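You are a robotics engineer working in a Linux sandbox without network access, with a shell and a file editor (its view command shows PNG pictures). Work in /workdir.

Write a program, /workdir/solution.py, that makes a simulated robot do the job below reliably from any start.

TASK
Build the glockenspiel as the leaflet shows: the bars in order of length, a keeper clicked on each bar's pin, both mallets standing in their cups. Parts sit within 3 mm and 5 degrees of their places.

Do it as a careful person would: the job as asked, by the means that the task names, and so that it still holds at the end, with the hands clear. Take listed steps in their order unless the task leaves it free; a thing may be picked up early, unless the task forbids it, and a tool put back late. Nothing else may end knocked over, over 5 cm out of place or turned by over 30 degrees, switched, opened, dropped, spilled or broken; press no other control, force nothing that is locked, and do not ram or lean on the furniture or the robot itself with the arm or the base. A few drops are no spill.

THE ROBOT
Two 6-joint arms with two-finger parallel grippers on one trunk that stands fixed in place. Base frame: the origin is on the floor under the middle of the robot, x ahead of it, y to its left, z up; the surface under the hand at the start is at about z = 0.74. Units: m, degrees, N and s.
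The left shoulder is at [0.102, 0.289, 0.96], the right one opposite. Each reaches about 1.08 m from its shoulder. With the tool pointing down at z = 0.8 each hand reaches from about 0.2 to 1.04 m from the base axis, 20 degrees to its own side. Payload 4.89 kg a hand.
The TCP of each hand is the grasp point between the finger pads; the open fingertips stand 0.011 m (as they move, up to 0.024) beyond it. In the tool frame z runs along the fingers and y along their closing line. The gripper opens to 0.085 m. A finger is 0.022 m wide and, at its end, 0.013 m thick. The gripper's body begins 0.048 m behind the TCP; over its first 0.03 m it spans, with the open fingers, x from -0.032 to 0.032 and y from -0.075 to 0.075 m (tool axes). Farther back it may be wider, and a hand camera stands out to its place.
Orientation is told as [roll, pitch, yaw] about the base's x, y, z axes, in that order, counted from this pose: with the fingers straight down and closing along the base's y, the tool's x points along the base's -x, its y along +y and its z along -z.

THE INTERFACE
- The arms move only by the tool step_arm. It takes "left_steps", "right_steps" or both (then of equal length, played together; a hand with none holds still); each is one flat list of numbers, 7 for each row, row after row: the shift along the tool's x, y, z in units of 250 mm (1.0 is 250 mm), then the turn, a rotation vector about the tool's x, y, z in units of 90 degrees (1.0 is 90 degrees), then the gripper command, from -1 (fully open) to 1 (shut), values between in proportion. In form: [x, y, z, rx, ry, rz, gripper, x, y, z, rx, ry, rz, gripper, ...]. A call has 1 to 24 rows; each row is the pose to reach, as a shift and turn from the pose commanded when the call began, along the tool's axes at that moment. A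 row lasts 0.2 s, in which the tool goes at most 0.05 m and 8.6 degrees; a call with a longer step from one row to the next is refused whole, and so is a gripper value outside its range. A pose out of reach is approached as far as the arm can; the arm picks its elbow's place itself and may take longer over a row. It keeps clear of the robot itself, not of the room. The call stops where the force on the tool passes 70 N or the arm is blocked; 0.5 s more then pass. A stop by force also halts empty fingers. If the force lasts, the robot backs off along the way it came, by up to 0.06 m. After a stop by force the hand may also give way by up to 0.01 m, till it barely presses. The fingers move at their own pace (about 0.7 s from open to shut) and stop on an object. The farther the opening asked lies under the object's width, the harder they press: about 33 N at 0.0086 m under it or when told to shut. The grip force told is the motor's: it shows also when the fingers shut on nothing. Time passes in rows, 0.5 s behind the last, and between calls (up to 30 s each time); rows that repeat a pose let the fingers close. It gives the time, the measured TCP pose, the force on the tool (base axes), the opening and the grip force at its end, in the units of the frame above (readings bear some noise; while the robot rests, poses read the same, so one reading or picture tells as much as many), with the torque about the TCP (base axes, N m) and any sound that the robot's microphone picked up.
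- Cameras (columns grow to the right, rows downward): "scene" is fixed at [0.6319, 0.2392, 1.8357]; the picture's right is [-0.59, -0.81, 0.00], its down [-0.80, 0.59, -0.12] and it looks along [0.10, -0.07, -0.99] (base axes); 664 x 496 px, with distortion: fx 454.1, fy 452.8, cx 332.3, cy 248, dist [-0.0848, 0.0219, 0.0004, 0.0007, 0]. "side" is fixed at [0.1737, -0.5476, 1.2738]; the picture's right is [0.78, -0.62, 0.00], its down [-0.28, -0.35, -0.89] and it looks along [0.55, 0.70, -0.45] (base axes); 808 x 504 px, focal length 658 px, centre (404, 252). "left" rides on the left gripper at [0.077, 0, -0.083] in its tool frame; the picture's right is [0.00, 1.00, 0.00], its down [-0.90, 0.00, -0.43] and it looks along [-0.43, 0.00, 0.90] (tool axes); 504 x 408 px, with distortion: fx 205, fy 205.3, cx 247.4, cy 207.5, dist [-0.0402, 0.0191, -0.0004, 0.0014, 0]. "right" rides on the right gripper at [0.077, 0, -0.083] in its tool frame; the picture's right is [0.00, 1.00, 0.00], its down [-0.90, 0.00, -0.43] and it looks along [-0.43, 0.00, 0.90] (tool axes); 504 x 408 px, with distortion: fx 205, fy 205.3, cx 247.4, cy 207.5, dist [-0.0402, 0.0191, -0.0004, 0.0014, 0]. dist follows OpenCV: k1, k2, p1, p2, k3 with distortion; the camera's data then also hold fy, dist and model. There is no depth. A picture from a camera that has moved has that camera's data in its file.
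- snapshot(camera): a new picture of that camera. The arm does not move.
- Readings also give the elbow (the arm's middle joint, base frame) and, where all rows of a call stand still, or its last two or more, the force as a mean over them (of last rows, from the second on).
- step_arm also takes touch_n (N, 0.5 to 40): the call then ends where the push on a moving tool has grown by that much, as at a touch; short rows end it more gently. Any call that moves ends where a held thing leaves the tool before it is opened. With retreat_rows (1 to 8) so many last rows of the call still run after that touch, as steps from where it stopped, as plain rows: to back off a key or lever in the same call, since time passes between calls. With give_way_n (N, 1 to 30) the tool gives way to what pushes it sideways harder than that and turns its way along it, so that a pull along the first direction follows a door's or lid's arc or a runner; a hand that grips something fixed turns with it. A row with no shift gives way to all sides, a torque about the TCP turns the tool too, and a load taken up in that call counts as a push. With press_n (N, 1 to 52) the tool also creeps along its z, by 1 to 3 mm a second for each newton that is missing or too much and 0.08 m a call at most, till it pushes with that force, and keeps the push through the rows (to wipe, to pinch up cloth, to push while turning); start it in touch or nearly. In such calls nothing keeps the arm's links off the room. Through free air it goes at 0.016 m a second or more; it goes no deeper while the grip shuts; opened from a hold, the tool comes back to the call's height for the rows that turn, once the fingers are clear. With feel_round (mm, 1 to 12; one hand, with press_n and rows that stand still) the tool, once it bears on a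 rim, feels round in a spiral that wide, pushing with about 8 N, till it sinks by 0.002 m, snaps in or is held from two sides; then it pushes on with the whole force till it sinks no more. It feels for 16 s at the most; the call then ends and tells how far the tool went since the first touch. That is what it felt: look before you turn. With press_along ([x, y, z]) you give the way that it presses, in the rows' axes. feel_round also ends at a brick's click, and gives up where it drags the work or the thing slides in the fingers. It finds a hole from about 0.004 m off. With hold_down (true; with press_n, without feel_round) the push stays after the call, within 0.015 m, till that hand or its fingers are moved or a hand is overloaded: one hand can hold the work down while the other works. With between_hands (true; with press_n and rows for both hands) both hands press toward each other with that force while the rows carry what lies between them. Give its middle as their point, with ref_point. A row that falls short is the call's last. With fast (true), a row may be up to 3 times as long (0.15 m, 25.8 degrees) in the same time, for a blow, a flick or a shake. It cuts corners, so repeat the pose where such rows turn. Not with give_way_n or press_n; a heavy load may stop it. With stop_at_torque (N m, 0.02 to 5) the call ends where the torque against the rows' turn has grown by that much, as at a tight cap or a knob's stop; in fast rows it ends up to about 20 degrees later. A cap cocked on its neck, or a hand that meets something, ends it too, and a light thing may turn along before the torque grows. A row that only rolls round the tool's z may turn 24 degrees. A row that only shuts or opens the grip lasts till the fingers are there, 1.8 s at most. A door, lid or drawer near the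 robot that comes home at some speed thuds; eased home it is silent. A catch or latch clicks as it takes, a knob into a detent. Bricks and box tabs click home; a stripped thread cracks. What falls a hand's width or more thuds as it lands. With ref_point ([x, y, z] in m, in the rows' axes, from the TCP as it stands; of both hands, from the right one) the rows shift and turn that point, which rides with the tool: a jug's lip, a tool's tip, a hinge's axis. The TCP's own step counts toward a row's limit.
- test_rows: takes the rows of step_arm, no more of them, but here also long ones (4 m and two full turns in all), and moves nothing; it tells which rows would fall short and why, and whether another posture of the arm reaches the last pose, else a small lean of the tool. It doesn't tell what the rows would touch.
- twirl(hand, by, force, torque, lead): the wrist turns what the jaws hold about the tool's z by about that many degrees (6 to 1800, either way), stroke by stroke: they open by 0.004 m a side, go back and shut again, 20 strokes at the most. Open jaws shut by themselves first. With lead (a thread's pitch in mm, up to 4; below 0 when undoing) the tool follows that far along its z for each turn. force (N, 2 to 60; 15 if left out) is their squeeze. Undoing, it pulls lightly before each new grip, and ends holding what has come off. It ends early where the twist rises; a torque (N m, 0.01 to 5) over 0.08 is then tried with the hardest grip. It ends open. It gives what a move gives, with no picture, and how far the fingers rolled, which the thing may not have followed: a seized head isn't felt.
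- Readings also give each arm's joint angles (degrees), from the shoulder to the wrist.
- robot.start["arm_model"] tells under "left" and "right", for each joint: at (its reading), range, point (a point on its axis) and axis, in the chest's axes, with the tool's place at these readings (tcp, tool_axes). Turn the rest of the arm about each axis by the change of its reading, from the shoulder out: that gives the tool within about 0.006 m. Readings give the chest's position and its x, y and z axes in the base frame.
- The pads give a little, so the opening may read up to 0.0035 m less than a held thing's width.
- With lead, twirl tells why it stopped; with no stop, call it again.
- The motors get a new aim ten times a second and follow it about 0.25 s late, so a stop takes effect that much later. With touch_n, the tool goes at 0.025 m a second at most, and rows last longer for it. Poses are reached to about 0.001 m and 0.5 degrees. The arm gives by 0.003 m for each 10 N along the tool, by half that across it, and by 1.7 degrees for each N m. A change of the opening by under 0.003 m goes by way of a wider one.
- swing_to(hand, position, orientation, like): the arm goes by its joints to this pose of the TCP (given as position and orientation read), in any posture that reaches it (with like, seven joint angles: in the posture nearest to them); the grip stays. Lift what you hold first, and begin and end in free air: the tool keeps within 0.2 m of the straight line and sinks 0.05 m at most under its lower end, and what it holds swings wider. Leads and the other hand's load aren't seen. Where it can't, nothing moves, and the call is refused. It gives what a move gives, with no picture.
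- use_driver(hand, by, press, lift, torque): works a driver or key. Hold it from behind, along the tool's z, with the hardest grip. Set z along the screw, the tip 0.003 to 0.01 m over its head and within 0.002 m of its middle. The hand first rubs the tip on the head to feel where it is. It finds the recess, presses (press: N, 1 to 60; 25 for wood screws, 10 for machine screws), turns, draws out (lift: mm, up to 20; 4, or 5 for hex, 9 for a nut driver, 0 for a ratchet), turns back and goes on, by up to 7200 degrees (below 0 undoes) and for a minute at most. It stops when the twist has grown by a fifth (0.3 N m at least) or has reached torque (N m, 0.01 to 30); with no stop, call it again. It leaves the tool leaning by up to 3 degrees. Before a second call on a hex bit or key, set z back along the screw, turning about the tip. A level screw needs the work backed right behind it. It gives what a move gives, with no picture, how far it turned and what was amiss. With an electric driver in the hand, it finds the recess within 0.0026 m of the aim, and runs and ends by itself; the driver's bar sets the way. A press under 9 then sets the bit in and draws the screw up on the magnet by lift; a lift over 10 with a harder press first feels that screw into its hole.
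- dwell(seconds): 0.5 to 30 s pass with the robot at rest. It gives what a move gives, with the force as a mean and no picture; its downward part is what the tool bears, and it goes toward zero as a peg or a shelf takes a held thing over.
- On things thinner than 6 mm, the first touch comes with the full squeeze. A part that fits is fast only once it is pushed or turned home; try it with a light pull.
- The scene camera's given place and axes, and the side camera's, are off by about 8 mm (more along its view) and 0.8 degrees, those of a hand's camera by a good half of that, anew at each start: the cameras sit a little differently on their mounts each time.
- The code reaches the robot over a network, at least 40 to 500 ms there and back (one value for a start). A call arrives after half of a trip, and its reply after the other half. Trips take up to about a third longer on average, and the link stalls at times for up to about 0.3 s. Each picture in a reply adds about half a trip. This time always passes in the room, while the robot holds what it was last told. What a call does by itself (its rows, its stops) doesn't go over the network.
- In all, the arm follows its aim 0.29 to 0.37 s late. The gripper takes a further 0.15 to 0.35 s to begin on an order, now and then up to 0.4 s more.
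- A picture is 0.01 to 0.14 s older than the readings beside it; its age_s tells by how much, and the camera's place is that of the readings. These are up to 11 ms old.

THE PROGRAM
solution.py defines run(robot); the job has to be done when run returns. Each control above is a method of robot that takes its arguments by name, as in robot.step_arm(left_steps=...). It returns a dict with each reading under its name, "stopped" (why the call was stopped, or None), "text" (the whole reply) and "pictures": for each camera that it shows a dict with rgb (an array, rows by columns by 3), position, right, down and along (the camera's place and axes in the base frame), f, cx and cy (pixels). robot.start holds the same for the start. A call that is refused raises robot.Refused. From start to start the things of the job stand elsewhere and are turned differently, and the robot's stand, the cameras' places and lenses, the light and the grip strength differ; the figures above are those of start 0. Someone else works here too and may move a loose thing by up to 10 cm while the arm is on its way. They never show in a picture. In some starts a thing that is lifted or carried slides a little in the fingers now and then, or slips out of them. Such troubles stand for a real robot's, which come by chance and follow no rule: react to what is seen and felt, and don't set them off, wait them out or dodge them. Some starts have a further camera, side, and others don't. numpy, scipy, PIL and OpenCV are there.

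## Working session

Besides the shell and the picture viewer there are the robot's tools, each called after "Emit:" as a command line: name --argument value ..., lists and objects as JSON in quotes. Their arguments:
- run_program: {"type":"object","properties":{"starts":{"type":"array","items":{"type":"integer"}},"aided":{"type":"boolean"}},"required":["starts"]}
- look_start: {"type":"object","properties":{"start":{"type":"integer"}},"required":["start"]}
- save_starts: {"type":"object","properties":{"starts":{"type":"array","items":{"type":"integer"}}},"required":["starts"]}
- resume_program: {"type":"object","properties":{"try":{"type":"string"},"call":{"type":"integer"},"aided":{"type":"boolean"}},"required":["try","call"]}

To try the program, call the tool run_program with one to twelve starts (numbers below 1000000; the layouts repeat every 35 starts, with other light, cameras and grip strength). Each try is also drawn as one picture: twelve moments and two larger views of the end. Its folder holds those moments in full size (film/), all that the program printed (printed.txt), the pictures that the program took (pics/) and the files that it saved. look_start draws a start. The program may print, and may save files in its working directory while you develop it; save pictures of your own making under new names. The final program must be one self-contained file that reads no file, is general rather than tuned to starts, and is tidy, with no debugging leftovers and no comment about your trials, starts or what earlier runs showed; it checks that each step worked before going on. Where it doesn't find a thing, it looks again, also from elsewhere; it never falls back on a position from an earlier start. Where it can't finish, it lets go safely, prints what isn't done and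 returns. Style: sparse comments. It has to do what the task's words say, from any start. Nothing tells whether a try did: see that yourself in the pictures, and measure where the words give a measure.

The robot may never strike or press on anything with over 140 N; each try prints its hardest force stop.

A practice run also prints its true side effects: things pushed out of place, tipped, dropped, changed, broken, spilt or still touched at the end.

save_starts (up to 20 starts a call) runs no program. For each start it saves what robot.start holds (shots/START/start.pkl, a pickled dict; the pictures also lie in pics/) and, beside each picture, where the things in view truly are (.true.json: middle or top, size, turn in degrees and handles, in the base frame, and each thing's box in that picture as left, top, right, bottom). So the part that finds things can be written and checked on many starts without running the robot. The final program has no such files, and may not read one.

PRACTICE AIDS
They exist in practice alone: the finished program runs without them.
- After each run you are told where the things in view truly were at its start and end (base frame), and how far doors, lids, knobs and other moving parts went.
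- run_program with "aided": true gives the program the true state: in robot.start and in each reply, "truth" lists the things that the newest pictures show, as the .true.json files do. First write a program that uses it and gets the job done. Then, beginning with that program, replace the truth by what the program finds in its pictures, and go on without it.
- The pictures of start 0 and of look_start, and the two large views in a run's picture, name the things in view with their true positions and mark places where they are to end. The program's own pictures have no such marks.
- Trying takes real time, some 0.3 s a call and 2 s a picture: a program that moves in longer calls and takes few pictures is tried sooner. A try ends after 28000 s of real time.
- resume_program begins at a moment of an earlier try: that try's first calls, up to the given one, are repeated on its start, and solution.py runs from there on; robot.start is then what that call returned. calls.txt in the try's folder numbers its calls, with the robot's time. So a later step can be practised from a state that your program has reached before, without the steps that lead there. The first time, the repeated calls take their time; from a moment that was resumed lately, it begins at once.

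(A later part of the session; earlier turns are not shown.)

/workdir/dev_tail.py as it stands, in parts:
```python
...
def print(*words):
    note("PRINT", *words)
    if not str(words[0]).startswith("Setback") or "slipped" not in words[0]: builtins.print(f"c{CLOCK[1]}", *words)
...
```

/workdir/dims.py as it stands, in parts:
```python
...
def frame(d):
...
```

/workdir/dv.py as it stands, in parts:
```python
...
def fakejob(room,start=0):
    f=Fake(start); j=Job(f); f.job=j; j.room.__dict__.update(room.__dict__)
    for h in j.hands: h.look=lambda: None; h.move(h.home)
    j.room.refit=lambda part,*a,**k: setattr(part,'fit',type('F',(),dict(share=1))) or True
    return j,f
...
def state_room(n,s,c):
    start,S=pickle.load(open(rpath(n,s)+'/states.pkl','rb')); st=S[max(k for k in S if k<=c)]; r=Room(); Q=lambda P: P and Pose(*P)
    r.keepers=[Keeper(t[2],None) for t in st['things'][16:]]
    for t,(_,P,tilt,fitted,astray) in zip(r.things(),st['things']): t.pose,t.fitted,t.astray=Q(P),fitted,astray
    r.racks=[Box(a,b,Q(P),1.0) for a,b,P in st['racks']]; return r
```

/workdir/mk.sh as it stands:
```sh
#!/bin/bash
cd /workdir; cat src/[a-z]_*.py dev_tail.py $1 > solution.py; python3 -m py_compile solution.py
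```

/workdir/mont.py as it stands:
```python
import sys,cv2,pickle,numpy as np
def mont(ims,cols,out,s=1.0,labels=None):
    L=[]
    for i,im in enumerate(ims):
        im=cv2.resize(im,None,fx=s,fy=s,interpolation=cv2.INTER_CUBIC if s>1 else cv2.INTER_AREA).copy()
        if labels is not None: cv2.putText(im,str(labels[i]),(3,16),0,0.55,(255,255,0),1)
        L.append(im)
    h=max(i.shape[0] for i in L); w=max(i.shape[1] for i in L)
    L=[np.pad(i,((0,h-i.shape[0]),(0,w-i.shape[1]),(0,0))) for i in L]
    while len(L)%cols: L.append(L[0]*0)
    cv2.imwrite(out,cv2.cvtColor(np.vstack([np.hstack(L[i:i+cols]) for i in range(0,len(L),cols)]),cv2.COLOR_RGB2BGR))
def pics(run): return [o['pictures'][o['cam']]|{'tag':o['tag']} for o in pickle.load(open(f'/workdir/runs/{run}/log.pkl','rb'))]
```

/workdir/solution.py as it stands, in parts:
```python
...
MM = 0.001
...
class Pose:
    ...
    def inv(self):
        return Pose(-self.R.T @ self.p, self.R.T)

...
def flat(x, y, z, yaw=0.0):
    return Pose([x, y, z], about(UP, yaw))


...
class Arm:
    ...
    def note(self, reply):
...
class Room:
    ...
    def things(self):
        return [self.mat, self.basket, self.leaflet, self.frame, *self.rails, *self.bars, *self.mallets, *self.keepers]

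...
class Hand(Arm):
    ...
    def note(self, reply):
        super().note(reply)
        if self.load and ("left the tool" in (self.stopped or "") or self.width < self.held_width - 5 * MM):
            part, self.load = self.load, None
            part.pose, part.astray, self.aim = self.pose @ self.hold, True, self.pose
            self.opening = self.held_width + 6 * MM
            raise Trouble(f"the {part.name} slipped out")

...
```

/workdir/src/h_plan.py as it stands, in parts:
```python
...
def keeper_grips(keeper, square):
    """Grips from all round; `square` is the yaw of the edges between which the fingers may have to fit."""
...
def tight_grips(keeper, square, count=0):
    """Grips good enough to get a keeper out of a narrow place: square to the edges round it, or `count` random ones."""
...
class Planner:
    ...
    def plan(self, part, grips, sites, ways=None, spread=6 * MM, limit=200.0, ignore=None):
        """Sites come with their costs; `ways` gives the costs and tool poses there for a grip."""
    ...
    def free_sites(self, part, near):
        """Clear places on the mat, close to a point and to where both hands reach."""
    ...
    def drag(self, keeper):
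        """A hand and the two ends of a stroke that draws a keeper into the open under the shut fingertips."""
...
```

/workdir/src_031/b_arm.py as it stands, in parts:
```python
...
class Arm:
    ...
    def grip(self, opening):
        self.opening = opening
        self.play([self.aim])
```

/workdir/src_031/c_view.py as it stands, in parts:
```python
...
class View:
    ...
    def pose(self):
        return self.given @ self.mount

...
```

```bash
cd /workdir && sed -n 1,300p src/i_job.py
```

```text
# ---------------------------------------------------------------- the job

def note(*words):
    pass


class Job:
    SWEEP = [(0.68, 0.06, 0, 15), (0.92, 0.08, -10, 5), (0.92, 0.36, 0, 5), (0.68, 0.36, 0, 15)]

    def __init__(self, robot):
        self.room = Room()
        self.hands = [Hand(robot, "right", self.room), Hand(robot, "left", self.room)]
        self.hands[0].other, self.hands[1].other = self.hands[::-1]
        self.planner = Planner(self.room, self.hands)
        self.pinned, self.searches = [None] * 8, itertools.count()

    # ------------------------------------------------------------ looking

    def sweep(self, hand, variant=0):
        """Pictures of the hand's half of the table; each variant looks from other sides."""
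        views = []
        for x, y, yaw, pitch in self.SWEEP:
            views += hand.watch([x, 0.06 + hand.side * (y + 0.04), TABLE_Z], 0.31,
                                (hand.side * (yaw + (0, 70, -70, 130)[variant]), pitch))
        return views

    def calibrate(self, hand, wide):
        bars = [(bar, bar.pose) for bar in self.room.bars if bar.pose]
        for bar in [] if bars else self.room.bars:
            options = [o for view in wide for o in bar.pattern.search([view], TABLE, bar.height)[:1]]
            score, pose = max(options, key=lambda o: o[0])
            bars += [(bar, pose)] * int(score > 0.6)
        if len(bars) < 3:
            raise Trouble("the bars are not to be seen")
        middle = np.median([pose.p for _, pose in bars], axis=0)
        bars = sorted(bars, key=lambda b: dist(b[1].p, middle))
        views = list(wide)
        for angles in ([(-90, 10), (-25, -15), (35, 20), (95, 0)], [(-60, -10), (0, 25), (65, -10)]):
            views += hand.watch(middle, 0.21, *angles)
            if hand.calibrate(views, [b for b in bars if dist(b[1].p, middle) < 0.2]):
                return views
        raise Trouble(f"the {hand.name} camera could not be calibrated")

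    def survey(self):
        room, wide, views, region = self.room, [], [], TABLE
        for hand in self.hands:
            own = self.sweep(hand)
            hand.grey = mat_grey(own)
            for view in own:
                view.adjust(hand.mount, hand.grey)
            views += self.calibrate(hand, own)
            note("calibrated", hand.name, calibrate.info[:3], hand.bias / MM)
            wide += own
            for bar in room.bars:
                if not bar.pose and room.locate(bar, wide, region):
                    middle = np.median([other.pose.p for other in room.bars if other.pose], axis=0)
                    region = Box([-290, -290, 0], [290, 290, 0], Pose(middle))
        if not room.locate(room.frame, wide):
            self.find(room.frame)
        self.find_furniture(wide)
        for part in room.bars + room.rails + room.mallets:
            if not part.pose or not room.mat.boxes()[0].covers(part.pose.p):
                room.locate(part, wide, room.mat.boxes()[0])
        room.note_racks()
        room.spot_keepers(views)
        for part in room.bars + room.rails + room.mallets:
            if not part.pose:
                self.find(part)
        note("survey", [(t.name, round(getattr(t, "value", 0), 2)) for t in room.things() if getattr(t, "value", 2) < 1.4], len(room.keepers))

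    def find_furniture(self, views):
        room, views = self.room, list(views)
        for variant in range(1, 5):
            if room.locate_mat(views):
                break
            if variant == 4:
                raise Trouble("the mat is not to be seen")
            views += [view for hand in self.hands for view in self.sweep(hand, variant)]
        for thing, spot in ((room.leaflet, [0.17, 0, 0]), (room.basket, [0.03, 0.47, 0.03])):
            for yaw in (0, 45, -45):
                if yaw or thing is room.basket:
                    views += self.watch(room.mat.pose(spot), 0.33, (yaw, 15))
                if room.locate_beside(thing, views):
                    break

    def watch(self, target, distance, *angles):
        """Pictures of a place, by the hand that is better placed for it."""
        def awkward(hand):
            far = dist(target[:2], hand.kin.points[0, :2] + [0, 0.13 * hand.side])
            return (far > 0.8) * far + 0.05 * (dist(hand.aim.p, hand.home.p) < 0.02) - bool(hand.load)
        for hand in sorted(self.hands, key=awkward):
            views = hand.watch(target, distance, *angles)
            if views:
                return views
        raise Trouble("no camera gets to see the place")

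    def look_round(self, point, distance, on_top=True):
        return self.watch(self.room.surface(point) if on_top else point, distance, (-75, -8), (0, 32), (75, -8))

    def find(self, part):
        """Looks for a part round its last place, then on the whole table."""
        room, loose = self.room, isinstance(part, Stick)
        last = part.pose and part.pose(part.middle)
        for search in range(last is None, 3):
            part.pose = None
            if search:
                views, region = [view for hand in self.hands for view in self.sweep(hand, search - 1)], TABLE
            else:
                views, region = self.look_round(last, 0.21 if loose else 0.3), Box([-210] * 3, [210] * 3, Pose(last))
            if not room.locate(part, views, region, loose):
                continue
            if loose and (search or dist(part.pose(part.middle)[:2], last[:2]) > 0.05):
                rough, middle = part.pose, part.pose(part.middle)
                views = self.look_round(middle, 0.2, on_top=False)
                if not room.locate(part, views, Box([-170] * 3, [170] * 3, Pose(middle)), loose):
                    part.pose = rough
            if room.settle(part, views) if loose else room.refit(part, self.look_round(part.pose.p, 0.25)):
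                part.astray = False
                note("found", part.name, search, part.pose, part.fit.share, getattr(part, "marks", ""))
                return
        part.pose = None
        raise Trouble(f"the {part.name} is not to be seen")

    def check_frame(self, views, hiding=()):
        """Keeps the frame and what sits on it up to date; False if it has moved."""
        room, whole = self.room, Shape()
        group = [part for part in [*room.bars, room.frame, *room.rails] if part.fitted or part is room.frame]
        places = {part: room.frame.pose.inv() @ part.pose for part in room.things() if part.fitted or part in group}
        for part in group:
            whole.include(part.shape, places[part])
        before = room.frame.pose
        fit = Fit(whole, before, views, freedom(1.5, 1.5, 1.0, rz=0.4), hiding=room.hiding(room.frame, *group) + list(hiding))
        pose = fit.pose
        note("frame", fit.share, fit.count, fit.change[:3] / MM)
        try:
            if fit.share < 0.53 and fit.count > 20:
                pose, room.keep_out = before, [Box([-170, -300, 0], [170, 265, 66], before), *room.boxes(room.mat)]
                for part in set(places) - {group[0]}:
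                    part.pose = None
                self.find(group[0])
                pose = group[0].pose @ places[group[0]].inv()
        finally:
            room.keep_out = []
            for part, place in places.items():
                part.pose = flat(*pose.p[:2], np.clip(pose.p[2], MAT_Z - 1.5 * MM, MAT_Z + 1.5 * MM), pose.yaw) @ place
        for rail in room.rails:
            if rail.fitted:
                room.refit(rail, views, freedom(0.5, 0.7, rz=0.2), hiding, finely=True)
        return same(before, room.frame.pose, 2 * MM, 1.0)

    # ------------------------------------------------------------ moving parts

    def seize(self, part, plan):
        """Shuts a hand on a part, after a last look at it."""
        hand, grip, planned = plan.hand, plan.grip, part.pose
        hand.opening, hand.plan = grip.opening, plan
        self.planner.failed.append(planned @ grip.tool)
        hand.travel(withdrawn(planned @ grip.tool, 0.03, grip.axial))
        part.astray = True
        if not self.room.recheck(part, hand.look()):
            raise Trouble(f"the {part.name} is not where it was")
        note("pre", part.name, part.fit.share, planned.inv() @ part.pose)
        if not same(planned, part.pose, 3 * MM, 3):
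            self.planner.failed.pop()
            raise Trouble(f"the {part.name} has moved")
        pick = part.pose @ grip.tool
        hand.move(withdrawn(pick, 0.015, grip.axial), speed=0.06)
        sink = 1 * MM * (part in self.room.mallets)
        if hand.lower(pick.raised(-sink), 5, 0.02) > 2.5 * MM + sink:
            hand.move(withdrawn(pick, 0.03, grip.axial), speed=0.06)
            raise Trouble(f"the fingers met something at the {part.name}")
        hand.take(part, grip)
        self.planner.failed.pop()
        part.astray = False
        note("took", hand.width, grip.tool.inv() @ hand.hold.inv())

    def fetch(self, part, plan):
        hand, grip = plan.hand, plan.grip
        self.seize(part, plan)
        pick = hand.aim
        if not hand.move(withdrawn(pick, 0.03 if grip.axial else 0.014, grip.axial), speed=0.025, touch_n=8):
            self.planner.failed.append(pick)
            hand.move(pick, speed=0.025, touch_n=8)
            hand.release(grip.opening, grip.axial)
            part.astray = True
            raise Trouble(f"the {part.name} is stuck")

    def hover(self, hand, seat, height):
        """Carries the load to a height over its seat, and sees how it lies in the fingers by then."""
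        part = hand.load
        for _ in range(4):
            hand.travel((seat() @ hand.hold.inv()).raised(height))
            view, before = hand.look(), hand.hold
            if isinstance(part, Stick):
                held = hand.pose @ hand.hold
                fits = [Fit(part.shape, held, [view], spread, reaches, pivot=hand.pose) for spread, reaches in
                        ((freedom(1, 0.4, 0.3, 0.1, 0.2, 0.4), NARROW), (freedom(5, 0.5, 4, 0.2, 4, 0.5), (9, *WIDE)))]
                slid = fits[1].closeness > fits[0].closeness + 0.14 and not same(fits[0].pose, fits[1].pose, 2 * MM, 1.5)
                fit = fits[slid]
                note("held", slid, [(f.share, f.closeness, f.count, f.change[:3] / MM, np.degrees(f.change[3:])) for f in fits])
                if fit.share > 0.45:
                    hand.hold = hand.pose.inv() @ fit.pose
            if self.check_frame([view], part.boxes(hand.pose @ hand.hold)) and same(before, hand.hold, 2.5 * MM, 2):
                return seat() @ hand.hold.inv()
        raise Trouble(f"the {part.name} does not come to rest over its place")

    def insert(self, hand, place, above, depth=0.0, slack=3.5 * MM):
        """Threads the load on from `above` its place down to `depth` over it, give or take `slack`."""
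        hand.steady(place.raised(above))
        note("steady", (hand.pose.p - place.p) / MM)
        goal = place.raised(depth - 1 * MM)
        for force in (4, 8):
            left = hand.lower(goal, force)
            note("lowered" if force == 4 else "lowered again", left, hand.force)
            if left < slack:
                return
        hand.feel(9, 4)
        note("felt", (hand.pose.p - place.p) / MM, hand.stopped)
        if hand.pose.p[2] - goal.p[2] > slack:
            hand.move(hand.aim.at_height(place.p[2] + above + 3 * MM), speed=0.04)
            raise Trouble(f"the {hand.load.name} does not go on")

    def set_down(self, plan):
        hand, (first, *rest), part = plan.hand, plan.way, plan.hand.load
        hand.travel(first.raised(0.013))
        hand.lower(first, 3, 0.02)
        note("set down", (hand.pose.p - first.p) / MM, hand.force)
        if rest:
            hand.move(*rest, speed=0.025, touch_n=15)
            note("pivoted", (hand.pose.p - rest[-1].p) / MM, hand.force, hand.width)
        hand.release(plan.opening)
        part.astray = True
        if isinstance(part, Stick):
            part.pose = plan.site.raised(0.005) @ Pose(-part.middle)

    def put_away(self, hand):
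        """Lays what the hand holds on the mat."""
        part = hand.load
        ways = keeper_ways if isinstance(part, Keeper) else stick_ways
        plan = self.planner.plan(part, [hand.plan.grip], self.planner.free_sites(part, hand.pose.p), ways, 0.01)
        if plan:
            self.set_down(plan)
        else:
            hand.lower(hand.aim.at_height(TABLE_Z + 0.02), 3, 0.025)
            hand.release(hand.held_width + 0.01)
            part.astray = True

    def loose_plan(self, part, ignore=None):
        grips = [*loose_grips(part), *(pin_grips(part) if part in self.room.rails else ())]
        if part in self.room.bars and abs(part.roll()) > 160:
            grips += flip_grips(part)
        return self.planner.plan(part, grips, self.planner.free_sites(part, part.pose(part.middle)), stick_ways, 0.012, ignore=ignore)

    def lay_out(self, part):
        """Gets a stick out of a narrow place, or nearer to lying face up."""
        room, own = self.room, Solids(part.boxes())
        if plan := self.loose_plan(part):
            note("lay out", part.name, plan.hand.name, self.planner.cost, part.pose @ plan.grip.tool, plan.way[0], len(plan.way))
            self.fetch(part, plan)
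            return self.set_down(plan)
        for other in room.bars + room.rails + room.mallets:
            if (other is not part and other.pose and not other.fitted and own.gap(Pose(), Solids(other.boxes())) < 0.03
                    and self.loose_plan(part, other) and (plan := self.loose_plan(other))):
                note("lay out other", other.name)
                self.fetch(other, plan)
                self.set_down(plan)
                return self.find(other)
        shove = self.planner.shove(part)
        part.astray = True
        if not shove:
            raise Trouble(f"no hand gets at the {part.name}")
        hand, start, stop = shove
        note("shove", start, stop)
        hand.opening = 0.0
        hand.travel(start.raised(0.02))
        if hand.lower(start, 4, 0.02) < 3 * MM:
            hand.move(stop, speed=0.025, touch_n=6)
            part.pose = part.pose.shifted(hand.pose.p - start.p)
        hand.move(hand.aim.shifted(4 * MM * unit(start.p - stop.p)), hand.aim.raised(0.03), speed=0.06)

    def grasp(self, part, grips, seats, spread):
        """Gets a stick into a hand that can bring it to one of the seats; None if it sits there already."""
        grips = list(grips)
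        for hand in self.hands:
            if hand.load is part:
                return hand
        for _ in range(6):
            if part.astray or not part.pose:
                self.find(part)
            if part in self.room.rails:
                part.pose = min((part.pose, part.turned(part.pose, 180)), key=seats[0][1].turn_to)
            plan = part.pose.tilt < 32 and self.planner.plan(part, grips, seats, spread=spread, limit=60)
            if plan:
                note("plan", part.name, plan.hand.name, self.planner.cost, plan.grip.tool)
                self.fetch(part, plan)
                return plan.hand
            self.lay_out(part)
        raise Trouble(f"no hand gets the {part.name} to its place")

    def confirm(self, part, seat, views):
```

```bash
cd /workdir && sed -n 300,600p src/i_job.py; cat dev_tail.py dv.py sm.py
```

```text
    def confirm(self, part, seat, views):
        """Checks that a part sits in its place; if it does not seem to, it will be looked for."""
        part.pose = seat
        hiding = self.room.hiding(part, self.room.frame)
        fit = Fit(part.shape, seat, views, freedom(3, 3, 2, 1.5, 1.5, 3), hiding=hiding)
        note("confirm", part.name, fit.share, fit.count, fit.change[:3] / MM, np.degrees(fit.change[3:]))
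        part.fitted = fit.share > 0.55 and same(seat, fit.pose.raised(-0.3 * fit.change[2]), 2.8 * MM, 3.5)
        part.astray = not part.fitted
        if part.fitted:
            self.room.refit(part, views, freedom(2, 2, rz=1), finely=True)

    def confirm_mallet(self, i, views):
        """Checks that a mallet stands upright in its cup; one that leans there keeps the pose in which it is seen."""
        room, seat = self.room, self.mallet_seat(i)
        mallet = room.mallets[i]
        starts = [seat] + [seat @ Pose(R=about(about(AHEAD, way) @ UP, 3)) for way in range(0, 360, 45)]
        hiding = room.near(seat.p, 0.25, mallet, room.mat, room.frame)
        fit = best_fit(mallet.shape, starts, views, freedom(1, 1, 1.5, 1, 1), hiding)
        lean = angle(fit.pose.R[:, 0], UP)
        note("mallet", i, fit.share, lean, (fit.pose(mallet.middle) - seat(mallet.middle)) / MM)
        mallet.astray = fit.share < 0.5
        mallet.fitted = not mallet.astray and lean < 1.4
        if not mallet.astray:
            mallet.pose = fit.pose

    def landed(self, part, seat):
        """Looks for a part that went astray; True if it sits in its place."""
        if part.astray and not any(hand.load for hand in self.hands):
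            self.find(part)
            if part in self.room.rails:
                part.pose = min((part.pose, part.turned(part.pose, 180)), key=seat.turn_to)
            part.fitted = same(part.pose, seat, 2.5 * MM, 3.5)
            if part.fitted:
                part.pose = flat(*part.pose.p[:2], seat.p[2], part.pose.yaw)
        return part.fitted

    # ------------------------------------------------------------ the leaflet's steps

    def mount_rail(self, i):
        room = self.room
        rail, seat = room.rails[i], lambda: room.frame.pose @ RAIL_SEATS[i]
        if self.landed(rail, seat()):
            return
        hand = self.grasp(rail, rail_grips(), [(0, seat())], 6 * MM)
        self.insert(hand, self.hover(hand, seat, 0.018), 0.0115)
        hand.release(0.022)
        views = hand.watch(seat().p, 0.2, (0, 5))
        self.check_frame(views, rail.boxes())
        self.confirm(rail, seat(), views)

    def pin(self, i, rail=0):
        """Where the pin of a bar stands on the red rail's underside, or the same place on the green rail."""
        return self.room.rails[rail].pose(AHEAD * PINS["red"][i] * MM)

    def bar_seat(self, i):
        return flat(*self.pin(i), bearing(self.pin(i) - self.pin(i, 1))) @ Pose(np.array([-BAR_HOLE[i], 0, BAR_TOP]) * MM)

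    def lay_bar(self, i):
        bar, seat = self.room.bars[i], lambda: self.bar_seat(i)
        if self.landed(bar, seat()):
            return
        hand = self.grasp(bar, bar_grips(), [(0, seat().raised(0.012))], 6 * MM)
        place = self.hover(hand, seat, 0.022)
        # The fingers are too thick for the gaps, so they stop above the other bars.
        drop = seat().p[2] + 2.4 * MM - Solids(finger_boxes(hand.width)).lowest(place)
        self.insert(hand, place, 0.017, min(drop, 0.0125))
        hand.release(0.033)
        self.confirm(bar, seat(), [hand.look()])

    def look_at_keeper(self, keeper):
        """Looks closely at a keeper; if it is gone, notes those round about. False if it is gone."""
        room, astray = self.room, keeper.astray
        if astray:
            room.shadows.clear()
            keeper.pose, spot = None, keeper.pose.p
            keeper.pose = Pose(room.surface(spot) + 6 * MM * UP)
        spot, turn = keeper.pose.p, (0, 0, 40, -40)[keeper.tries % 4]
        views = self.watch(spot, 0.135, (turn - 50, -10), (turn + 50, -10))
        found = room.examine(keeper, views)
        note("keeper", found, keeper.pose, [(round(o[0], 2), o[1], round(o[2].pose.yaw)) for o in keeper.options[:4]], keeper.options[0][2].share)
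        if not found:
            room.keepers.remove(keeper)
            room.shadows += [spot] * (not astray and not keeper.tries)
        known = set(room.keepers)
        room.spot_keepers(views, anywhere=astray and not found)
        if astray and not found:
            if set(room.keepers) <= known:
                room.spot_keepers(self.look_round(spot, 0.27), anywhere=True)
            for other in set(room.keepers) - known:
                other.urgent = True
        return found

    def next_keeper(self):
        """A loose keeper, freshly looked at; one that was just handled comes first, an awkward one last."""
        room = self.room
        for _ in range(4):
            while loose := [k for k in room.keepers if not k.fitted and k.tries < 9]:
                keeper = min(loose, key=lambda k: dist(k.pose.p, [0.78, 0.15, MAT_Z]) + 2 * (k.tries // 5) - (k.astray or k.urgent))
                if self.look_at_keeper(keeper):
                    keeper.tries += 1
                    return keeper
            search = next(self.searches) % 4
            if search == 3:
                room.shadows.clear()
            room.spot_keepers([view for hand in self.hands for view in self.sweep(hand, search)], anywhere=search > 0)
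            for keeper in room.keepers:
                keeper.tries -= 2 * (keeper.tries > 8)
        raise Trouble("no loose keeper is to be seen")

    def draw_out(self, keeper):
        """Draws a keeper out of a corner in which no grip fits."""
        stroke = self.planner.drag(keeper)
        keeper.tries += 2 if stroke else 4
        if not stroke:
            raise Trouble("no hand gets at a keeper")
        hand, start, stop = stroke
        note("drag", keeper.pose, start, stop)
        hand.opening, keeper.astray = 0.0, True
        hand.travel(start.raised(0.015))
        if 1 * MM < hand.lower(start.raised(-0.004), 2, 0.008) < 7 * MM:
            hand.play(hand.path([hand.aim.shifted(stop.p - start.p)], 0.015), press_n=3, press_along=hand.down())
        note("dragged", hand.pose, hand.force)
        keeper.pose = keeper.pose.shifted((stop.p - start.p) / 2)
        hand.move(hand.aim.raised(0.025), speed=0.06)

    def stand_up(self, keeper):
        """Gets a keeper out of a narrow place, or nearer to standing closed end up."""
        square, sites = self.room.mat.pose.yaw, self.planner.free_sites(keeper, keeper.pose.p)
        for grips in ([*keeper_grips(keeper, square), *tight_grips(keeper, square)], tight_grips(keeper, square, 8000)):
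            if plan := self.planner.plan(keeper, grips, sites, keeper_ways, 0.01):
                note("stage", plan.hand.name, self.planner.cost, keeper.pose @ plan.grip.tool, plan.way[0])
                self.fetch(keeper, plan)
                return self.set_down(plan)
        self.draw_out(keeper)

    def grasp_keeper(self, seats):
        """Gets a keeper into a hand, closed end up; one that lies otherwise is set up on the mat first."""
        def level(keeper, grip):
            return [(0, [flat(0, 0, 0, -bearing(np.cross(grip.tool.R[:, 1], UP))) @ grip.tool])]
        for hand in self.hands:
            if hand.load:
                return hand
        for _ in range(6):
            keeper = self.next_keeper()
            grips = keeper_grips(keeper, self.room.mat.pose.yaw)
            plan = keeper.tilt == 0 and self.planner.plan(keeper, grips, seats, level, limit=45)
            if plan:
                note("plan keeper", plan.hand.name, self.planner.cost, keeper.pose @ plan.grip.tool, plan.way[0])
                self.fetch(keeper, plan)
                return plan.hand
            self.stand_up(keeper)
        raise Trouble("a keeper does not stand up")

    def click_keeper(self, i):
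        seat = lambda yaw: flat(*self.pin(i) + UP * KEEPER_SEAT * MM, yaw)
        hand = self.grasp_keeper([(abs(abs(yaw) - 85) / 30, seat(yaw)) for yaw in (90, -90, 60, -60, 30, -30, 0, 120, -120)])
        keeper, plan = hand.load, hand.plan
        yaw = (plan.way[0] @ plan.grip.tool.inv()).yaw
        place = self.hover(hand, lambda: seat(yaw), 0.013)
        hand.steady(place.raised(0.0085))
        note("steady", (hand.pose.p - place.p) / MM)
        hand.lower(place.raised(-0.003), 7, 0.008)
        note("lowered", (hand.pose.p - place.p) / MM, hand.force)
        if "snap" not in hand.text:
            hand.feel(14, 5)
            note("felt", (hand.pose.p - place.p) / MM, hand.stopped)
        if "snap" not in hand.text and hand.move(hand.aim.at_height(place.p[2] + 0.013), speed=0.006, touch_n=3):
            self.put_away(hand)
            raise Trouble("a keeper did not click")
        hand.release(0.019)
        keeper.rest(0, seat(0))
        keeper.fitted, self.pinned[i] = True, keeper

    def mallet_seat(self, i, yaw=0.0):
        return self.room.frame.pose @ Pose(CUPS[i] - UP * 0.028, about(UP, yaw) @ about(LEFT, -90))

    def straighten(self, mallet, seat):
        """Takes a mallet that leans in its cup by the ball and sets it upright."""
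        mallet.pose, mallet.astray = Pose(mallet.pose.p, rot(between(UP, mallet.pose.R[:, 0])) @ seat.R), True
        plan = self.planner.plan(mallet, ball_grips(), [(0, seat)])
        if not plan:
            raise Trouble("no hand gets at the leaning mallet")
        hand = plan.hand
        self.seize(mallet, plan)
        hand.move((seat @ hand.hold.inv()).at_height(hand.aim.p[2]), speed=0.01, touch_n=3)
        hand.release(plan.grip.opening)

    def stand_mallet(self, i):
        mallet, seat = self.room.mallets[i], self.mallet_seat(i)
        if mallet.astray and not any(hand.load for hand in self.hands):
            self.confirm_mallet(i, self.watch(seat(mallet.middle), 0.3, (-40, -10), (40, -10)))
            if mallet.fitted:
                return
        if mallet.pose and not mallet.astray and angle(mallet.pose.R[:, 0], UP) < 10:
            self.straighten(mallet, seat)
        else:
            seats = [(abs(yaw) / 10, self.mallet_seat(i, yaw)) for yaw in (0, 25, -25, 50, -50, 80)]
            hand = self.grasp(mallet, mallet_grips(), seats, 10 * MM)
            yaw = wrap(bearing(-hand.plan.site.R[:, 2]) - self.room.frame.pose.yaw)
            self.insert(hand, self.hover(hand, lambda: self.mallet_seat(i, yaw), 0.036), 0.031, slack=0.012)
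            hand.release(0.024, axial=True)
        mallet.pose, mallet.fitted = self.mallet_seat(i), True

    def inspect(self):
        """Looks at all that sits on the frame and could still have been disturbed."""
        room, frame = self.room, self.room.frame
        standing = any(mallet.fitted for mallet in room.mallets)
        spots = [[0, -0.17, 0.1]] if standing else []
        views = [view for spot in [*spots, [0, -0.07, 0.05], [0, 0.07, 0.05]]
                 for view in self.watch(frame.pose(spot), 0.3 if standing else 0.2, (0, 5))]
        self.check_frame(views)
        seats = [(rail, frame.pose @ seat) for rail, seat in zip(room.rails, RAIL_SEATS) if not any(b.fitted for b in room.bars)]
        seats += [(bar, self.bar_seat(i)) for i, bar in enumerate(room.bars) if bar.fitted and not self.pinned[i]]
        for part, seat in seats:
            if part.fitted:
                self.confirm(part, seat, views)
        for i, mallet in enumerate(room.mallets):
            if mallet.fitted:
                self.confirm_mallet(i, views)
        for i, keeper in enumerate(self.pinned):
            if keeper:
                note("pinned", i, room.blackness(keeper.pose.p, views))
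            if keeper and min(room.blackness(keeper.pose.p, views), default=0) > 0.9:
                keeper.fitted, keeper.astray, self.pinned[i] = False, True, None

    def open_steps(self):
        """What is still to do, in the leaflet's order: words, action, number and whether it can be taken yet."""
        room = self.room
        based = all(rail.fitted for rail in room.rails)
        return ([(f"mount the {r.name}", self.mount_rail, i, True) for i, r in enumerate(room.rails) if not r.fitted]
                + [(f"lay the {b.name}", self.lay_bar, i, based) for i, b in enumerate(room.bars) if not b.fitted]
                + [(f"click a keeper on the {b.name}", self.click_keeper, i, b.fitted)
                   for i, b in enumerate(room.bars) if not self.pinned[i]]
                + [(f"stand mallet {i + 1} in its cup", self.stand_mallet, i, all(b.fitted for b in room.bars))
                   for i, m in enumerate(room.mallets) if not m.fitted])

    def empty_hands(self):
        for hand in self.hands:
            if hand.load:
                self.put_away(hand)

    def work(self):
        """Tries each step till it works, and inspects the work after each kind of step."""
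        self.survey()
        tries, last, held = collections.Counter(), None, 0
        while True:
            step = next(((action, i) for _, action, i, ready in self.open_steps() if ready and tries[action, i] < 12), None)
            if last and (not step or step[0] != last[0]):
                step = (self.inspect,)
            if not step:
                return
            tries[step] += 1
            try:
                if held > 1 or step != last:
                    self.empty_hands()
                note("state", step[0].__name__, step[1:])
                step[0](*step[1:])
            except Trouble as trouble:
                print(f"Setback: {trouble}.")
            held = (held + 1) * any(hand.load for hand in self.hands)
            last = step if step[1:] else None

    def leave(self):
        """Lets go of what is held and takes both hands out of the way."""
        for action in (self.empty_hands, *(hand.park for hand in self.hands)):
            try:
                action()
            except Trouble as trouble:
                print(f"Setback: {trouble}.")


def run(robot):
    job = Job(robot)
    try:
        job.work()
    except Trouble as trouble:
        print(f"Giving up: {trouble}.")
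    job.leave()
    left = [words for words, *_ in job.open_steps()]
    print("Not done: " + "; ".join(left) + "." if left else "The glockenspiel is built.")


# ---- development only
import pickle, traceback, builtins
np.set_printoptions(suppress=True, precision=2, linewidth=200)
Pose.__repr__ = lambda P: f"<{(P.p*1e3).round(1)} {Rotation.from_matrix(P.R if P.R[2,2]>0 else P.R@DOWNWARD).as_euler('ZYX',degrees=True).round(1)}{'' if P.R[2,2]>0 else 'v'}>"
LOG, LINES, CLOCK, STATES, JOB = [], [], [0, 0], {}, []
def _fmt(w):
    if isinstance(w, (float, np.floating)): return f"{w:.4g}"
    if isinstance(w, (list, tuple)): return "[" + " ".join(map(_fmt, w)) + "]"
    return str(w)
_P = lambda P: P and (P.p.tolist(), P.R.tolist())
def _state(j):
    r = j.room
    return dict(things=[(t.name, _P(t.pose), getattr(t, "tilt", None), bool(t.fitted), bool(t.astray)) for t in r.things()],
        racks=[(b.low.tolist(), b.high.tolist(), _P(b.pose)) for b in r.racks], pinned=[k and r.keepers.index(k) for k in j.pinned],
        hands=[(_P(h.mount), [float(g) for g in h.grey], h.bias.tolist(), float(h.opening)) for h in j.hands])
def note(*words):
    LINES.append(f"c{CLOCK[1]} t{CLOCK[0]:.0f} v{len(LOG)} " + " ".join(map(_fmt, words)))
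    if not any(h.load for h in JOB[0].hands): STATES[CLOCK[1]] = _state(JOB[0])
def print(*words):
    note("PRINT", *words)
    if not str(words[0]).startswith("Setback") or "slipped" not in words[0]: builtins.print(f"c{CLOCK[1]}", *words)
class Spy:
    def __init__(self, robot): self.robot, self.start = robot, robot.start
    def __getattr__(self, name):
        def call(**k):
            r = getattr(self.robot, name)(**k); CLOCK[1] += 1; CLOCK[0] = r.get("t", CLOCK[0]); self.last = r
            if r.get("stopped") and "touch_n" not in k and "press_n" not in k: LINES.append(f"c{CLOCK[1]} STOP " + r["stopped"][:90])
            for l in r["text"].splitlines():
                if l.startswith("heard"): LINES.append(f"c{CLOCK[1]} " + l)
            return r
        return call
_look, _init = Hand.look, Job.__init__
def look(self):
    v = _look(self); r = self.robot.last; p = dict(r["pictures"][self.name])
    p["rgb"] = cv2.imencode(".png", np.asarray(p["rgb"], np.uint8))[1]
    LOG.append(dict(cam=self.name, picture=p, tool=(self.pose.p, self.pose.R, self.width), mount=(self.mount.p, self.mount.R), grey=self.grey, truth=r.get("truth"),
                    room=[(t.name, t.pose and (t.pose.p, t.pose.R), getattr(t, "tilt", None), t.fitted) for t in self.room.things()],
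                    hold=self.load and (self.load.name, self.hold.p, self.hold.R), call=CLOCK[1]))
    return v
def init(self, robot): _init(self, robot); JOB.append(self)
Hand.look, Job.__init__ = look, init
def restore(j, s):
    r = j.room; Q = lambda P: P and Pose(*P)
    r.keepers = [Keeper(t[2], None) for t in s["things"][16:]]
    for t, (_, P, tilt, fitted, astray) in zip(r.things(), s["things"]): t.pose, t.fitted, t.astray = Q(P), fitted, astray
    r.racks = [Box(a, b, Q(P), 1.0) for a, b, P in s["racks"]]
    j.pinned[:] = [None if k is None else r.keepers[k] for k in s["pinned"]]
    for h, (M, grey, bias, opening) in zip(j.hands, s["hands"]):
        h.mount, h.grey, h.bias, h.opening = Q(M), grey, np.array(bias), opening
        h.pose = h.aim = h.pose.shifted(h.bias)
RESUME = None
_run = run
def run(robot):
    spy = Spy(robot)
    if RESUME:
        spy.start = {**RESUME["start"], **robot.start}; CLOCK[1] = RESUME["call"]
        Job.survey = lambda j: restore(j, RESUME["state"])
    try: _run(spy)
    except Exception: builtins.print(traceback.format_exc()[-900:])
    pickle.dump(LOG, open("log.pkl", "wb")); open("notes.txt", "w").write("\n".join(LINES) + "\n")
    start = {k: spy.start[k] for k in ("arm_model", "chest position", "chest axes")}
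    pickle.dump((start, STATES), open("states.pkl", "wb"))
import pickle,sys,glob,time
for f in sorted(glob.glob('/workdir/src/[a-z]_*.py')): exec(compile(open(f).read(),f,'exec'))
from mont import mont
np.set_printoptions(suppress=True,precision=4,linewidth=170)
def load(run): return pickle.load(open(f'/workdir/runs/{run}/log.pkl','rb'))
def ps(P): return f"{(P.p*1e3).round(1)} yaw {P.yaw:.2f} tilt {P.tilt:.1f}"
def views(L,cam,mount=Pose(),grey=None):
    V=[]
    for o in L:
        if o['cam']!=cam: continue
        v=View(o['pictures'][cam],mount,tool=Pose(*o['tool'][:2]),fingers=finger_boxes(o['tool'][2])); v.tag=o['tag']; V.append(v)
    g=mat_grey(V[:4]) if grey is None else grey
    for v in V: v.grey=np.float32(g)
    return V
def orth(v,O,ex,ey,nx,ny,res):
    a,b=np.meshgrid((np.arange(nx)-nx//2)*res,(np.arange(ny)-ny//2)*res)
    P=np.array(O)+a[...,None]*np.array(ex)+b[...,None]*np.array(ey)
    uv=v.project(P).astype(np.float32)
    return np.clip(cv2.remap(v.rgb,uv,None,cv2.INTER_CUBIC),0,255).astype(np.uint8)
def draw(v,items,s=3,box=None,hiding=(),gamma=0.8):
    im=cv2.resize(np.clip(255*(v.rgb/255)**gamma,0,255).astype(np.uint8),None,fx=s,fy=s,interpolation=cv2.INTER_CUBIC)
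    for shape,pose in items:
        m=Match(v,shape,pose,2,hiding)
        for p,e,w in zip(v.project(pose(m.points)),m.offset,m.weight):
            c=(0,255,0) if abs(e)<0.7 and w>0.3 else (255,0,255)
            cv2.circle(im,tuple(int(round(a)) for a in (p+0.5)*s-0.5),1,c,-1)
    if box is not None: im=im[max(0,int(box[1]*s)):int(box[3]*s),max(0,int(box[0]*s)):int(box[2]*s)]
    return im
S12=[0,1,3,8,10,16,18,27,28,32,33,34]
def cviews(s,cam):
    p,R,g=pickle.load(open('/workdir/my/M12.pkl','rb'))[s,cam]; return views(load(f'011_start{s}'),cam,Pose(p,R),g)
SLIDE=LYING
Pose.__repr__ = lambda P: f"<{(P.p*1e3).round(1)} {Rotation.from_matrix(P.R if P.R[2,2]>0 else P.R@DOWNWARD).as_euler('ZYX',degrees=True).round(1)}>"
def rpath(n,s=None): return sorted(glob.glob(f'/workdir/runs/{n:03d}_start{"*" if s is None else s}'))[0]
_L={}
def rlog(n,s=None):
    if (n,s) not in _L: _L[n,s]=pickle.load(open(rpath(n,s)+'/log.pkl','rb'))
    return _L[n,s]
def V(n,s,i):
    """i as in the notes: the picture just taken is v{i}"""
    L=rlog(n,s); o=L[i-1]; last=[e for e in L if e['cam']==o['cam']][-1]
    p=dict(o['picture']); p['rgb']=cv2.imdecode(p['rgb'],1)
    v=View(p,Pose(*last['mount']),last['grey'],Pose(*o['tool'][:2]),finger_boxes(o['tool'][2])); v.log=o; return v
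def room_at(n,s,i):
    r=Room(); o=rlog(n,s)[i-1]['room']
    for t,(name,P,tilt,fitted) in zip(r.things(),o):
        t.pose=P and Pose(*P); t.fitted=fitted
    for name,P,tilt,fitted in o[16:]:
        k=Keeper(tilt,P and Pose(*P)); k.fitted=fitted; r.keepers.append(k)
    return r
def crop(v,p,half=22,s=5,gamma=0.6,gain=1.0):
    u=v.project(np.array(p,float)); im=cv2.getRectSubPix(v.rgb,(2*half,2*half),tuple(map(float,u)))
    return cv2.resize(np.uint8(np.clip(255*(gain*im/255)**gamma,0,255)),None,fx=s,fy=s,interpolation=cv2.INTER_CUBIC)
def img(v,gamma=0.85): return np.uint8(np.clip(255*(v.rgb/255)**gamma,0,255))
class Fake:
    """ideal kinematic robot without pictures"""
    def __init__(s,start=0):
        s.start=pickle.load(open(f'/workdir/shots/{start}/start.pkl','rb')); s.r=dict(s.start); s.rows=[]; s.t=0
    def step_arm(s,**k):
        for h in s.job.hands:
            st=k.get(h.name+'_steps')
            if not st: continue
            st=np.reshape(st,(-1,7)); P=[h.aim@Pose(r[:3]*0.25,rot(r[3:6]*np.pi/2)) for r in st]
            for a,b in zip([h.aim]+P,P): assert dist(a.p,b.p)<0.05 and a.turn_to(b)<8.6,(a,b)
            s.rows+=P; s.t+=0.2*len(P)+0.7; p=P[-1]; q=h.kin.solve(p,3); assert q is not None,p
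            s.r.update({h.name+'_position':p.p-h.bias,h.name+'_orientation':Rotation.from_matrix(p.R@DOWNWARD).as_euler('xyz',degrees=True),h.name+'_joint angles':np.insert(q,2,0),
                h.name+'_gripper_width':max(h.opening,h.plan.grip.width if h.plan else 0),'stopped':None,'text':'snap'})
        return s.r
def fakejob(room,start=0):
    f=Fake(start); j=Job(f); f.job=j; j.room.__dict__.update(room.__dict__)
    for h in j.hands: h.look=lambda: None; h.move(h.home)
    j.room.refit=lambda part,*a,**k: setattr(part,'fit',type('F',(),dict(share=1))) or True
    return j,f
def note(*w): print('  ',*[round(x,3) if isinstance(x,float) else x for x in w])
def old_room(n,s,i):
    r=room_at(n,s,17)
    if n<17:
        r.note_racks(); racks=r.racks; r=room_at(n,s,i); r.racks=racks
        for rail in r.rails: rail.pose=rail.turned(rail.pose,90)
    return r
def state_room(n,s,c):
    start,S=pickle.load(open(rpath(n,s)+'/states.pkl','rb')); st=S[max(k for k in S if k<=c)]; r=Room(); Q=lambda P: P and Pose(*P)
    r.keepers=[Keeper(t[2],None) for t in st['things'][16:]]
    for t,(_,P,tilt,fitted,astray) in zip(r.things(),st['things']): t.pose,t.fitted,t.astray=Q(P),fitted,astray
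    r.racks=[Box(a,b,Q(P),1.0) for a,b,P in st['racks']]; return r
"""sm.py run [start]: anomalies of a run"""
import sys,glob,re
n=int(sys.argv[1])
for d in sorted(glob.glob(f'runs/{n:03d}_start{sys.argv[2] if len(sys.argv)>2 else "*"}')):
    print('=====',d)
    try: L=open(d+'/notes.txt').read().splitlines()
    except Exception: print('no notes'); continue
    step=''
    for l in L:
        w=l.split(); k=w[3] if len(w)>3 and w[1][0]=='t' else w[1]
        if k=='state': step=''.join(w[4:]); continue
        num=lambda i: float(w[i].strip('[]'))
        show=k in('PRINT','STOP','found','felt','survey','stage','lay','shove','pivoted','heard:','odd') and 'heard: snap' not in l
        if k=='lowered' and w[4]=='again': show=True
        if k=='frame' and num(4)<0.5: show=True
        if k=='held' and w[4]=='True': show=True
        if k=='keeper' and (w[4]=='False' or num(-1)<0.7): show=True
        if k=='confirm' and float(re.search(r' (0\.\d+|0|1) ',l[20:]).group(1))<0.62: show=True
        if k=='mallet' and (num(5)<0.6 or num(6)>0.8): show=True
        if show: print(step[:4]+step[-3:],l[:170])
```

```bash
cd /workdir && cat t27.py t29.py; cat res.py ed.py; cat x6.py
```

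```text
from dv import *
r=state_room(32,87,308); j,f=fakejob(r,17); room=j.room
k=[k for k in room.keepers if not k.fitted][0]
things=room.solids(k); h=j.hands[1]; out=[]
LF=Solids(room.leaflet.boxes()); BK=Solids(room.basket.boxes())
for g in [*keeper_grips(k,0),*tight_grips(k,0)]:
    P=k.pose@g.tool; B=Body(h,hand_boxes(g.width,g.opening))
    q=h.kin.solve(P,0)
    if q is not None and B.gap(P,room.ground())>0.9*MM:
        out.append((round(g.cost),P,g.axial,round(B.gap(P,LF)/MM,1),round(B.gap(P,BK)/MM,1),q[2].round(1),j.planner.penalty(h,B,P,things,g.axial)))
out.sort(key=lambda o:-min(o[3],o[4]))
for o in out[:25]: print(o)
from dv import *
import dv,re,multiprocessing as mp
cases=[]
for d in sorted(glob.glob('runs/0[23]*_start*')):
    n,s=int(d[5:8]),int(d.split('start')[1])
    if n<24 or n in (33,): continue
    try: L=open(d+'/notes.txt').read().splitlines()
    except: continue
    for l in L:
        m=re.match(r'c(\d+) t\d+ v(\d+) found (.*?) (\d) <\[(.*?)\] \[(.*?)\](v?)> ([\d.]+)',l)
        if m and m[3]!='frame': cases.append((n,s,int(m[1]),int(m[2]),m[3],int(m[4]),np.array(m[5].split(),float),float(m[8])))
def job(c):
    n,s,call,v,name,search,p,share=c
    try: r=state_room(n,s,call); vs=[V(n,s,i) for i in (v-2,v-1,v)]
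    except Exception as e: return None
    dv._L.clear()
    part=min([t for t in r.things() if t.name==name and t.pose],key=lambda t:dist(t.pose.p*1e3,p))
    P=part.pose; sc=max(part.pattern.score(part.rolled(P,k),vs) for k in ((0,180) if part in r.bars else (0,)))
    res=[]
    for k in range(int(sys.argv[1])):
        part.pose=None
        ok=r.locate(part,vs,Box([-210]*3,[210]*3,Pose(P(part.middle))),True) and r.settle(part,vs)
        res.append(round(dist(part.pose(part.middle),P(part.middle))*1e3) if ok else None)
    return f'{n} {s} v{v} {name} share {share:.2f} score {sc:.2f} tilt {P.tilt:.0f} {res}', share, sc, res
if __name__=='__main__':
    print(len(cases))
    with mp.Pool(2) as P: out=[o for o in P.map(job,cases,1) if o]
    for t,share,sc,res in out:
        if share<0.72 or sc<0.4 or any(r is None or r>3 for r in res): print(t)
    print(len(out),sum(r is None or r>3 for o in out for r in o[3]))
"""res.py run start call [extra.py]: builds solution.py that resumes at that call"""
import sys,pickle,glob,os,json,numpy as np
n,s,c=map(int,sys.argv[1:4]); d=glob.glob(f'runs/{n:03d}_start{s}')[0]
start,S=pickle.load(open(d+'/states.pkl','rb'))
R=json.loads(json.dumps(dict(start=start,state=S[c],call=c),default=lambda a:np.asarray(a).tolist()))
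open('my/resume.py','w').write(f"RESUME = {R!r}\n"+(open(sys.argv[4]).read() if len(sys.argv)>4 else ''))
os.system('./mk.sh my/resume.py'); print(d)
def sub(f,a,b):
    f='/workdir/src/'+[x for x in __import__('os').listdir('/workdir/src') if x.startswith(f)][0]
    s=open(f).read(); assert s.count(a)==1,(f,s.count(a),a); open(f,'w').write(s.replace(a,b))
def cut(f,a,b,new):
    """replace from a up to (not including) b"""
    f='/workdir/src/'+[x for x in __import__('os').listdir('/workdir/src') if x.startswith(f)][0]
    s=open(f).read(); assert s.count(a)==1,(f,s.count(a),a); i=s.index(a); j=s.index(b,i+1) if b else len(s); open(f,'w').write(s[:i]+new+s[j:])
def work(self):
    self.survey(); m=self.room.mallets[0]; h=self.hands[1]
    for i in (0,1):
        for _ in range(5):
            try: self.room.rails[i].fitted or self.mount_rail(i)
            except Trouble as t: print(t)
    self.lay_out(m)
    for along,width,pitch,reach in [(105,7,0,r) for r in (2.2,2.2,2.2,3,3,4,4,5.5)]+[(45,12,45,r) for r in (4.8,4.8,4.8,5.8,5.8,5.8)]:
        if m.astray: self.find(m)
        R=tool_axes(0,pitch); g=Grip(0,[along,0,0],R,width,width+12,depth_for(R,reach))
        if not h.reaches(m.pose@g.tool): R=tool_axes(0,-pitch); g=Grip(0,[along,0,0],R,width,width+12,depth_for(R,reach))
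        pl=Plan(h,g,None,None,0.01); w0=h.__class__.release; W=[]
        h.release=lambda *a: (W.append((h.width,h.squeeze,h.force,(h.pose.p-(m.pose@g.tool).p)/MM if m.pose else 0)),w0(h,*a))
        try:
            self.seize(m,pl); print(along,pitch,reach,'ok',h.width,(g.tool.inv()@h.hold.inv()).p/MM); h.release(g.opening)
        except Trouble as t: print(along,pitch,reach,str(t),W)
        del h.release
    m.astray=True; self.find(m); c=m.pose([0.06,0.03,0])
    for yaw,pitch in ((m.pose.yaw,0),(m.pose.yaw,45)):
        h.opening=0.02; R=tool_axes(yaw,pitch); P=Pose([*c[:2],0.8],R); P=P.raised(MAT_Z-Solids(finger_boxes(0.02)[1::4]).lowest(P))
        h.travel(P.raised(0.01)); 
        for k in range(2):
            h.lower(P.raised(-0.005),2,0.004); print('touch',pitch,round((h.pose.p[2]-P.p[2])/MM,2),h.force,h.bias/MM); h.move(P.raised(0.005),speed=0.05)
Job.work=work; Job.open_steps=lambda s: [("experiment only",)]
```

```bash
cd /workdir && cat > t30.py <<'EOF'
from dv import *
r=state_room(32,87,308); j,f=fakejob(r,17); room=j.room
k=[k for k in room.keepers if not k.fitted][0]; print(k.pose,k.tilt, room.mat.pose, room.leaflet.pose, room.basket.pose)
square, sites = room.mat.pose.yaw, j.planner.free_sites(k, k.pose.p)
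for name,grips in (('std',[*keeper_grips(k, square), *tight_grips(k, square)]),('rnd', tight_grips(k, square, 8000))):
    t=time.process_time(); plan=j.planner.plan(k,grips,sites,keeper_ways,0.01)
    print(name,time.process_time()-t,j.planner.cost,plan and (plan.hand.name,k.pose@plan.grip.tool,plan.grip.opening))
t=time.process_time(); print(j.planner.drag(k),time.process_time()-t)
EOF
python3 t30.py; time python3 t29.py 1
```

```text
<[1011.5  315.1  746. ] [0. 0. 0.]> 0 <[739.1  -6.1 752. ] [0. 0. 0.]> <[972.1  63.1 740. ] [6.4 0.  0. ]> <[789.2 543.7 740. ] [0. 0. 0.]>
std 5.251718026 200.0 None
rnd 8.033655101999999 30.773404880319326 ('left', <[1001.1  322.9  768.2] [-37.1 -14.6   0.2]>, 0.0175)
None 1.2486628900000003
52
24 9 v23 red rail share 0.57 score 0.88 tilt 22 [5]
31 21 v24 green rail share 0.68 score 0.90 tilt 0 [0]
32 33 v47 orange bar share 0.49 score 0.18 tilt 180 [None]
32 33 v61 orange bar share 0.50 score 0.08 tilt 143 [None]
32 33 v84 orange bar share 0.53 score 0.16 tilt 147 [109]
32 33 v98 orange bar share 0.71 score -0.27 tilt 90 [1]
52 4
real	0m57.024s
user	1m50.011s
sys	0m2.207s
```

```bash
cd /workdir && cat > x7.py <<'EOF'
def _jolt(j, dx, dy, turn):
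    r = j.room; f = r.frame.pose; new = f @ flat(dx * MM, dy * MM, 0, turn); T = new @ f.inv()
    for t in r.things():
        if t.fitted or t is r.frame: t.pose = T @ t.pose
    note("odd", "JOLT", dx, dy, turn, f)
def _wrap(name, plan):
    old = getattr(Job, name); done = set()
    def new(self, i):
        if i in plan and i not in done: done.add(i); _jolt(self, *plan[i])
        return old(self, i)
    new.__name__ = name; setattr(Job, name, new)
_wrap("mount_rail", {1: (6, -5, 2)})
_wrap("lay_bar", {1: (3, 2, 0.5), 3: (-5, 16, -2), 6: (0, 33, 0)})
_wrap("click_keeper", {2: (4, 7, 1), 5: (-25, 30, 4)})
_wrap("stand_mallet", {0: (5, -6, 1), 1: (-4, 8, 2)})
EOF
./mk.sh x7.py && python3 -m py_compile solution.py
```

```text
(no output)
```

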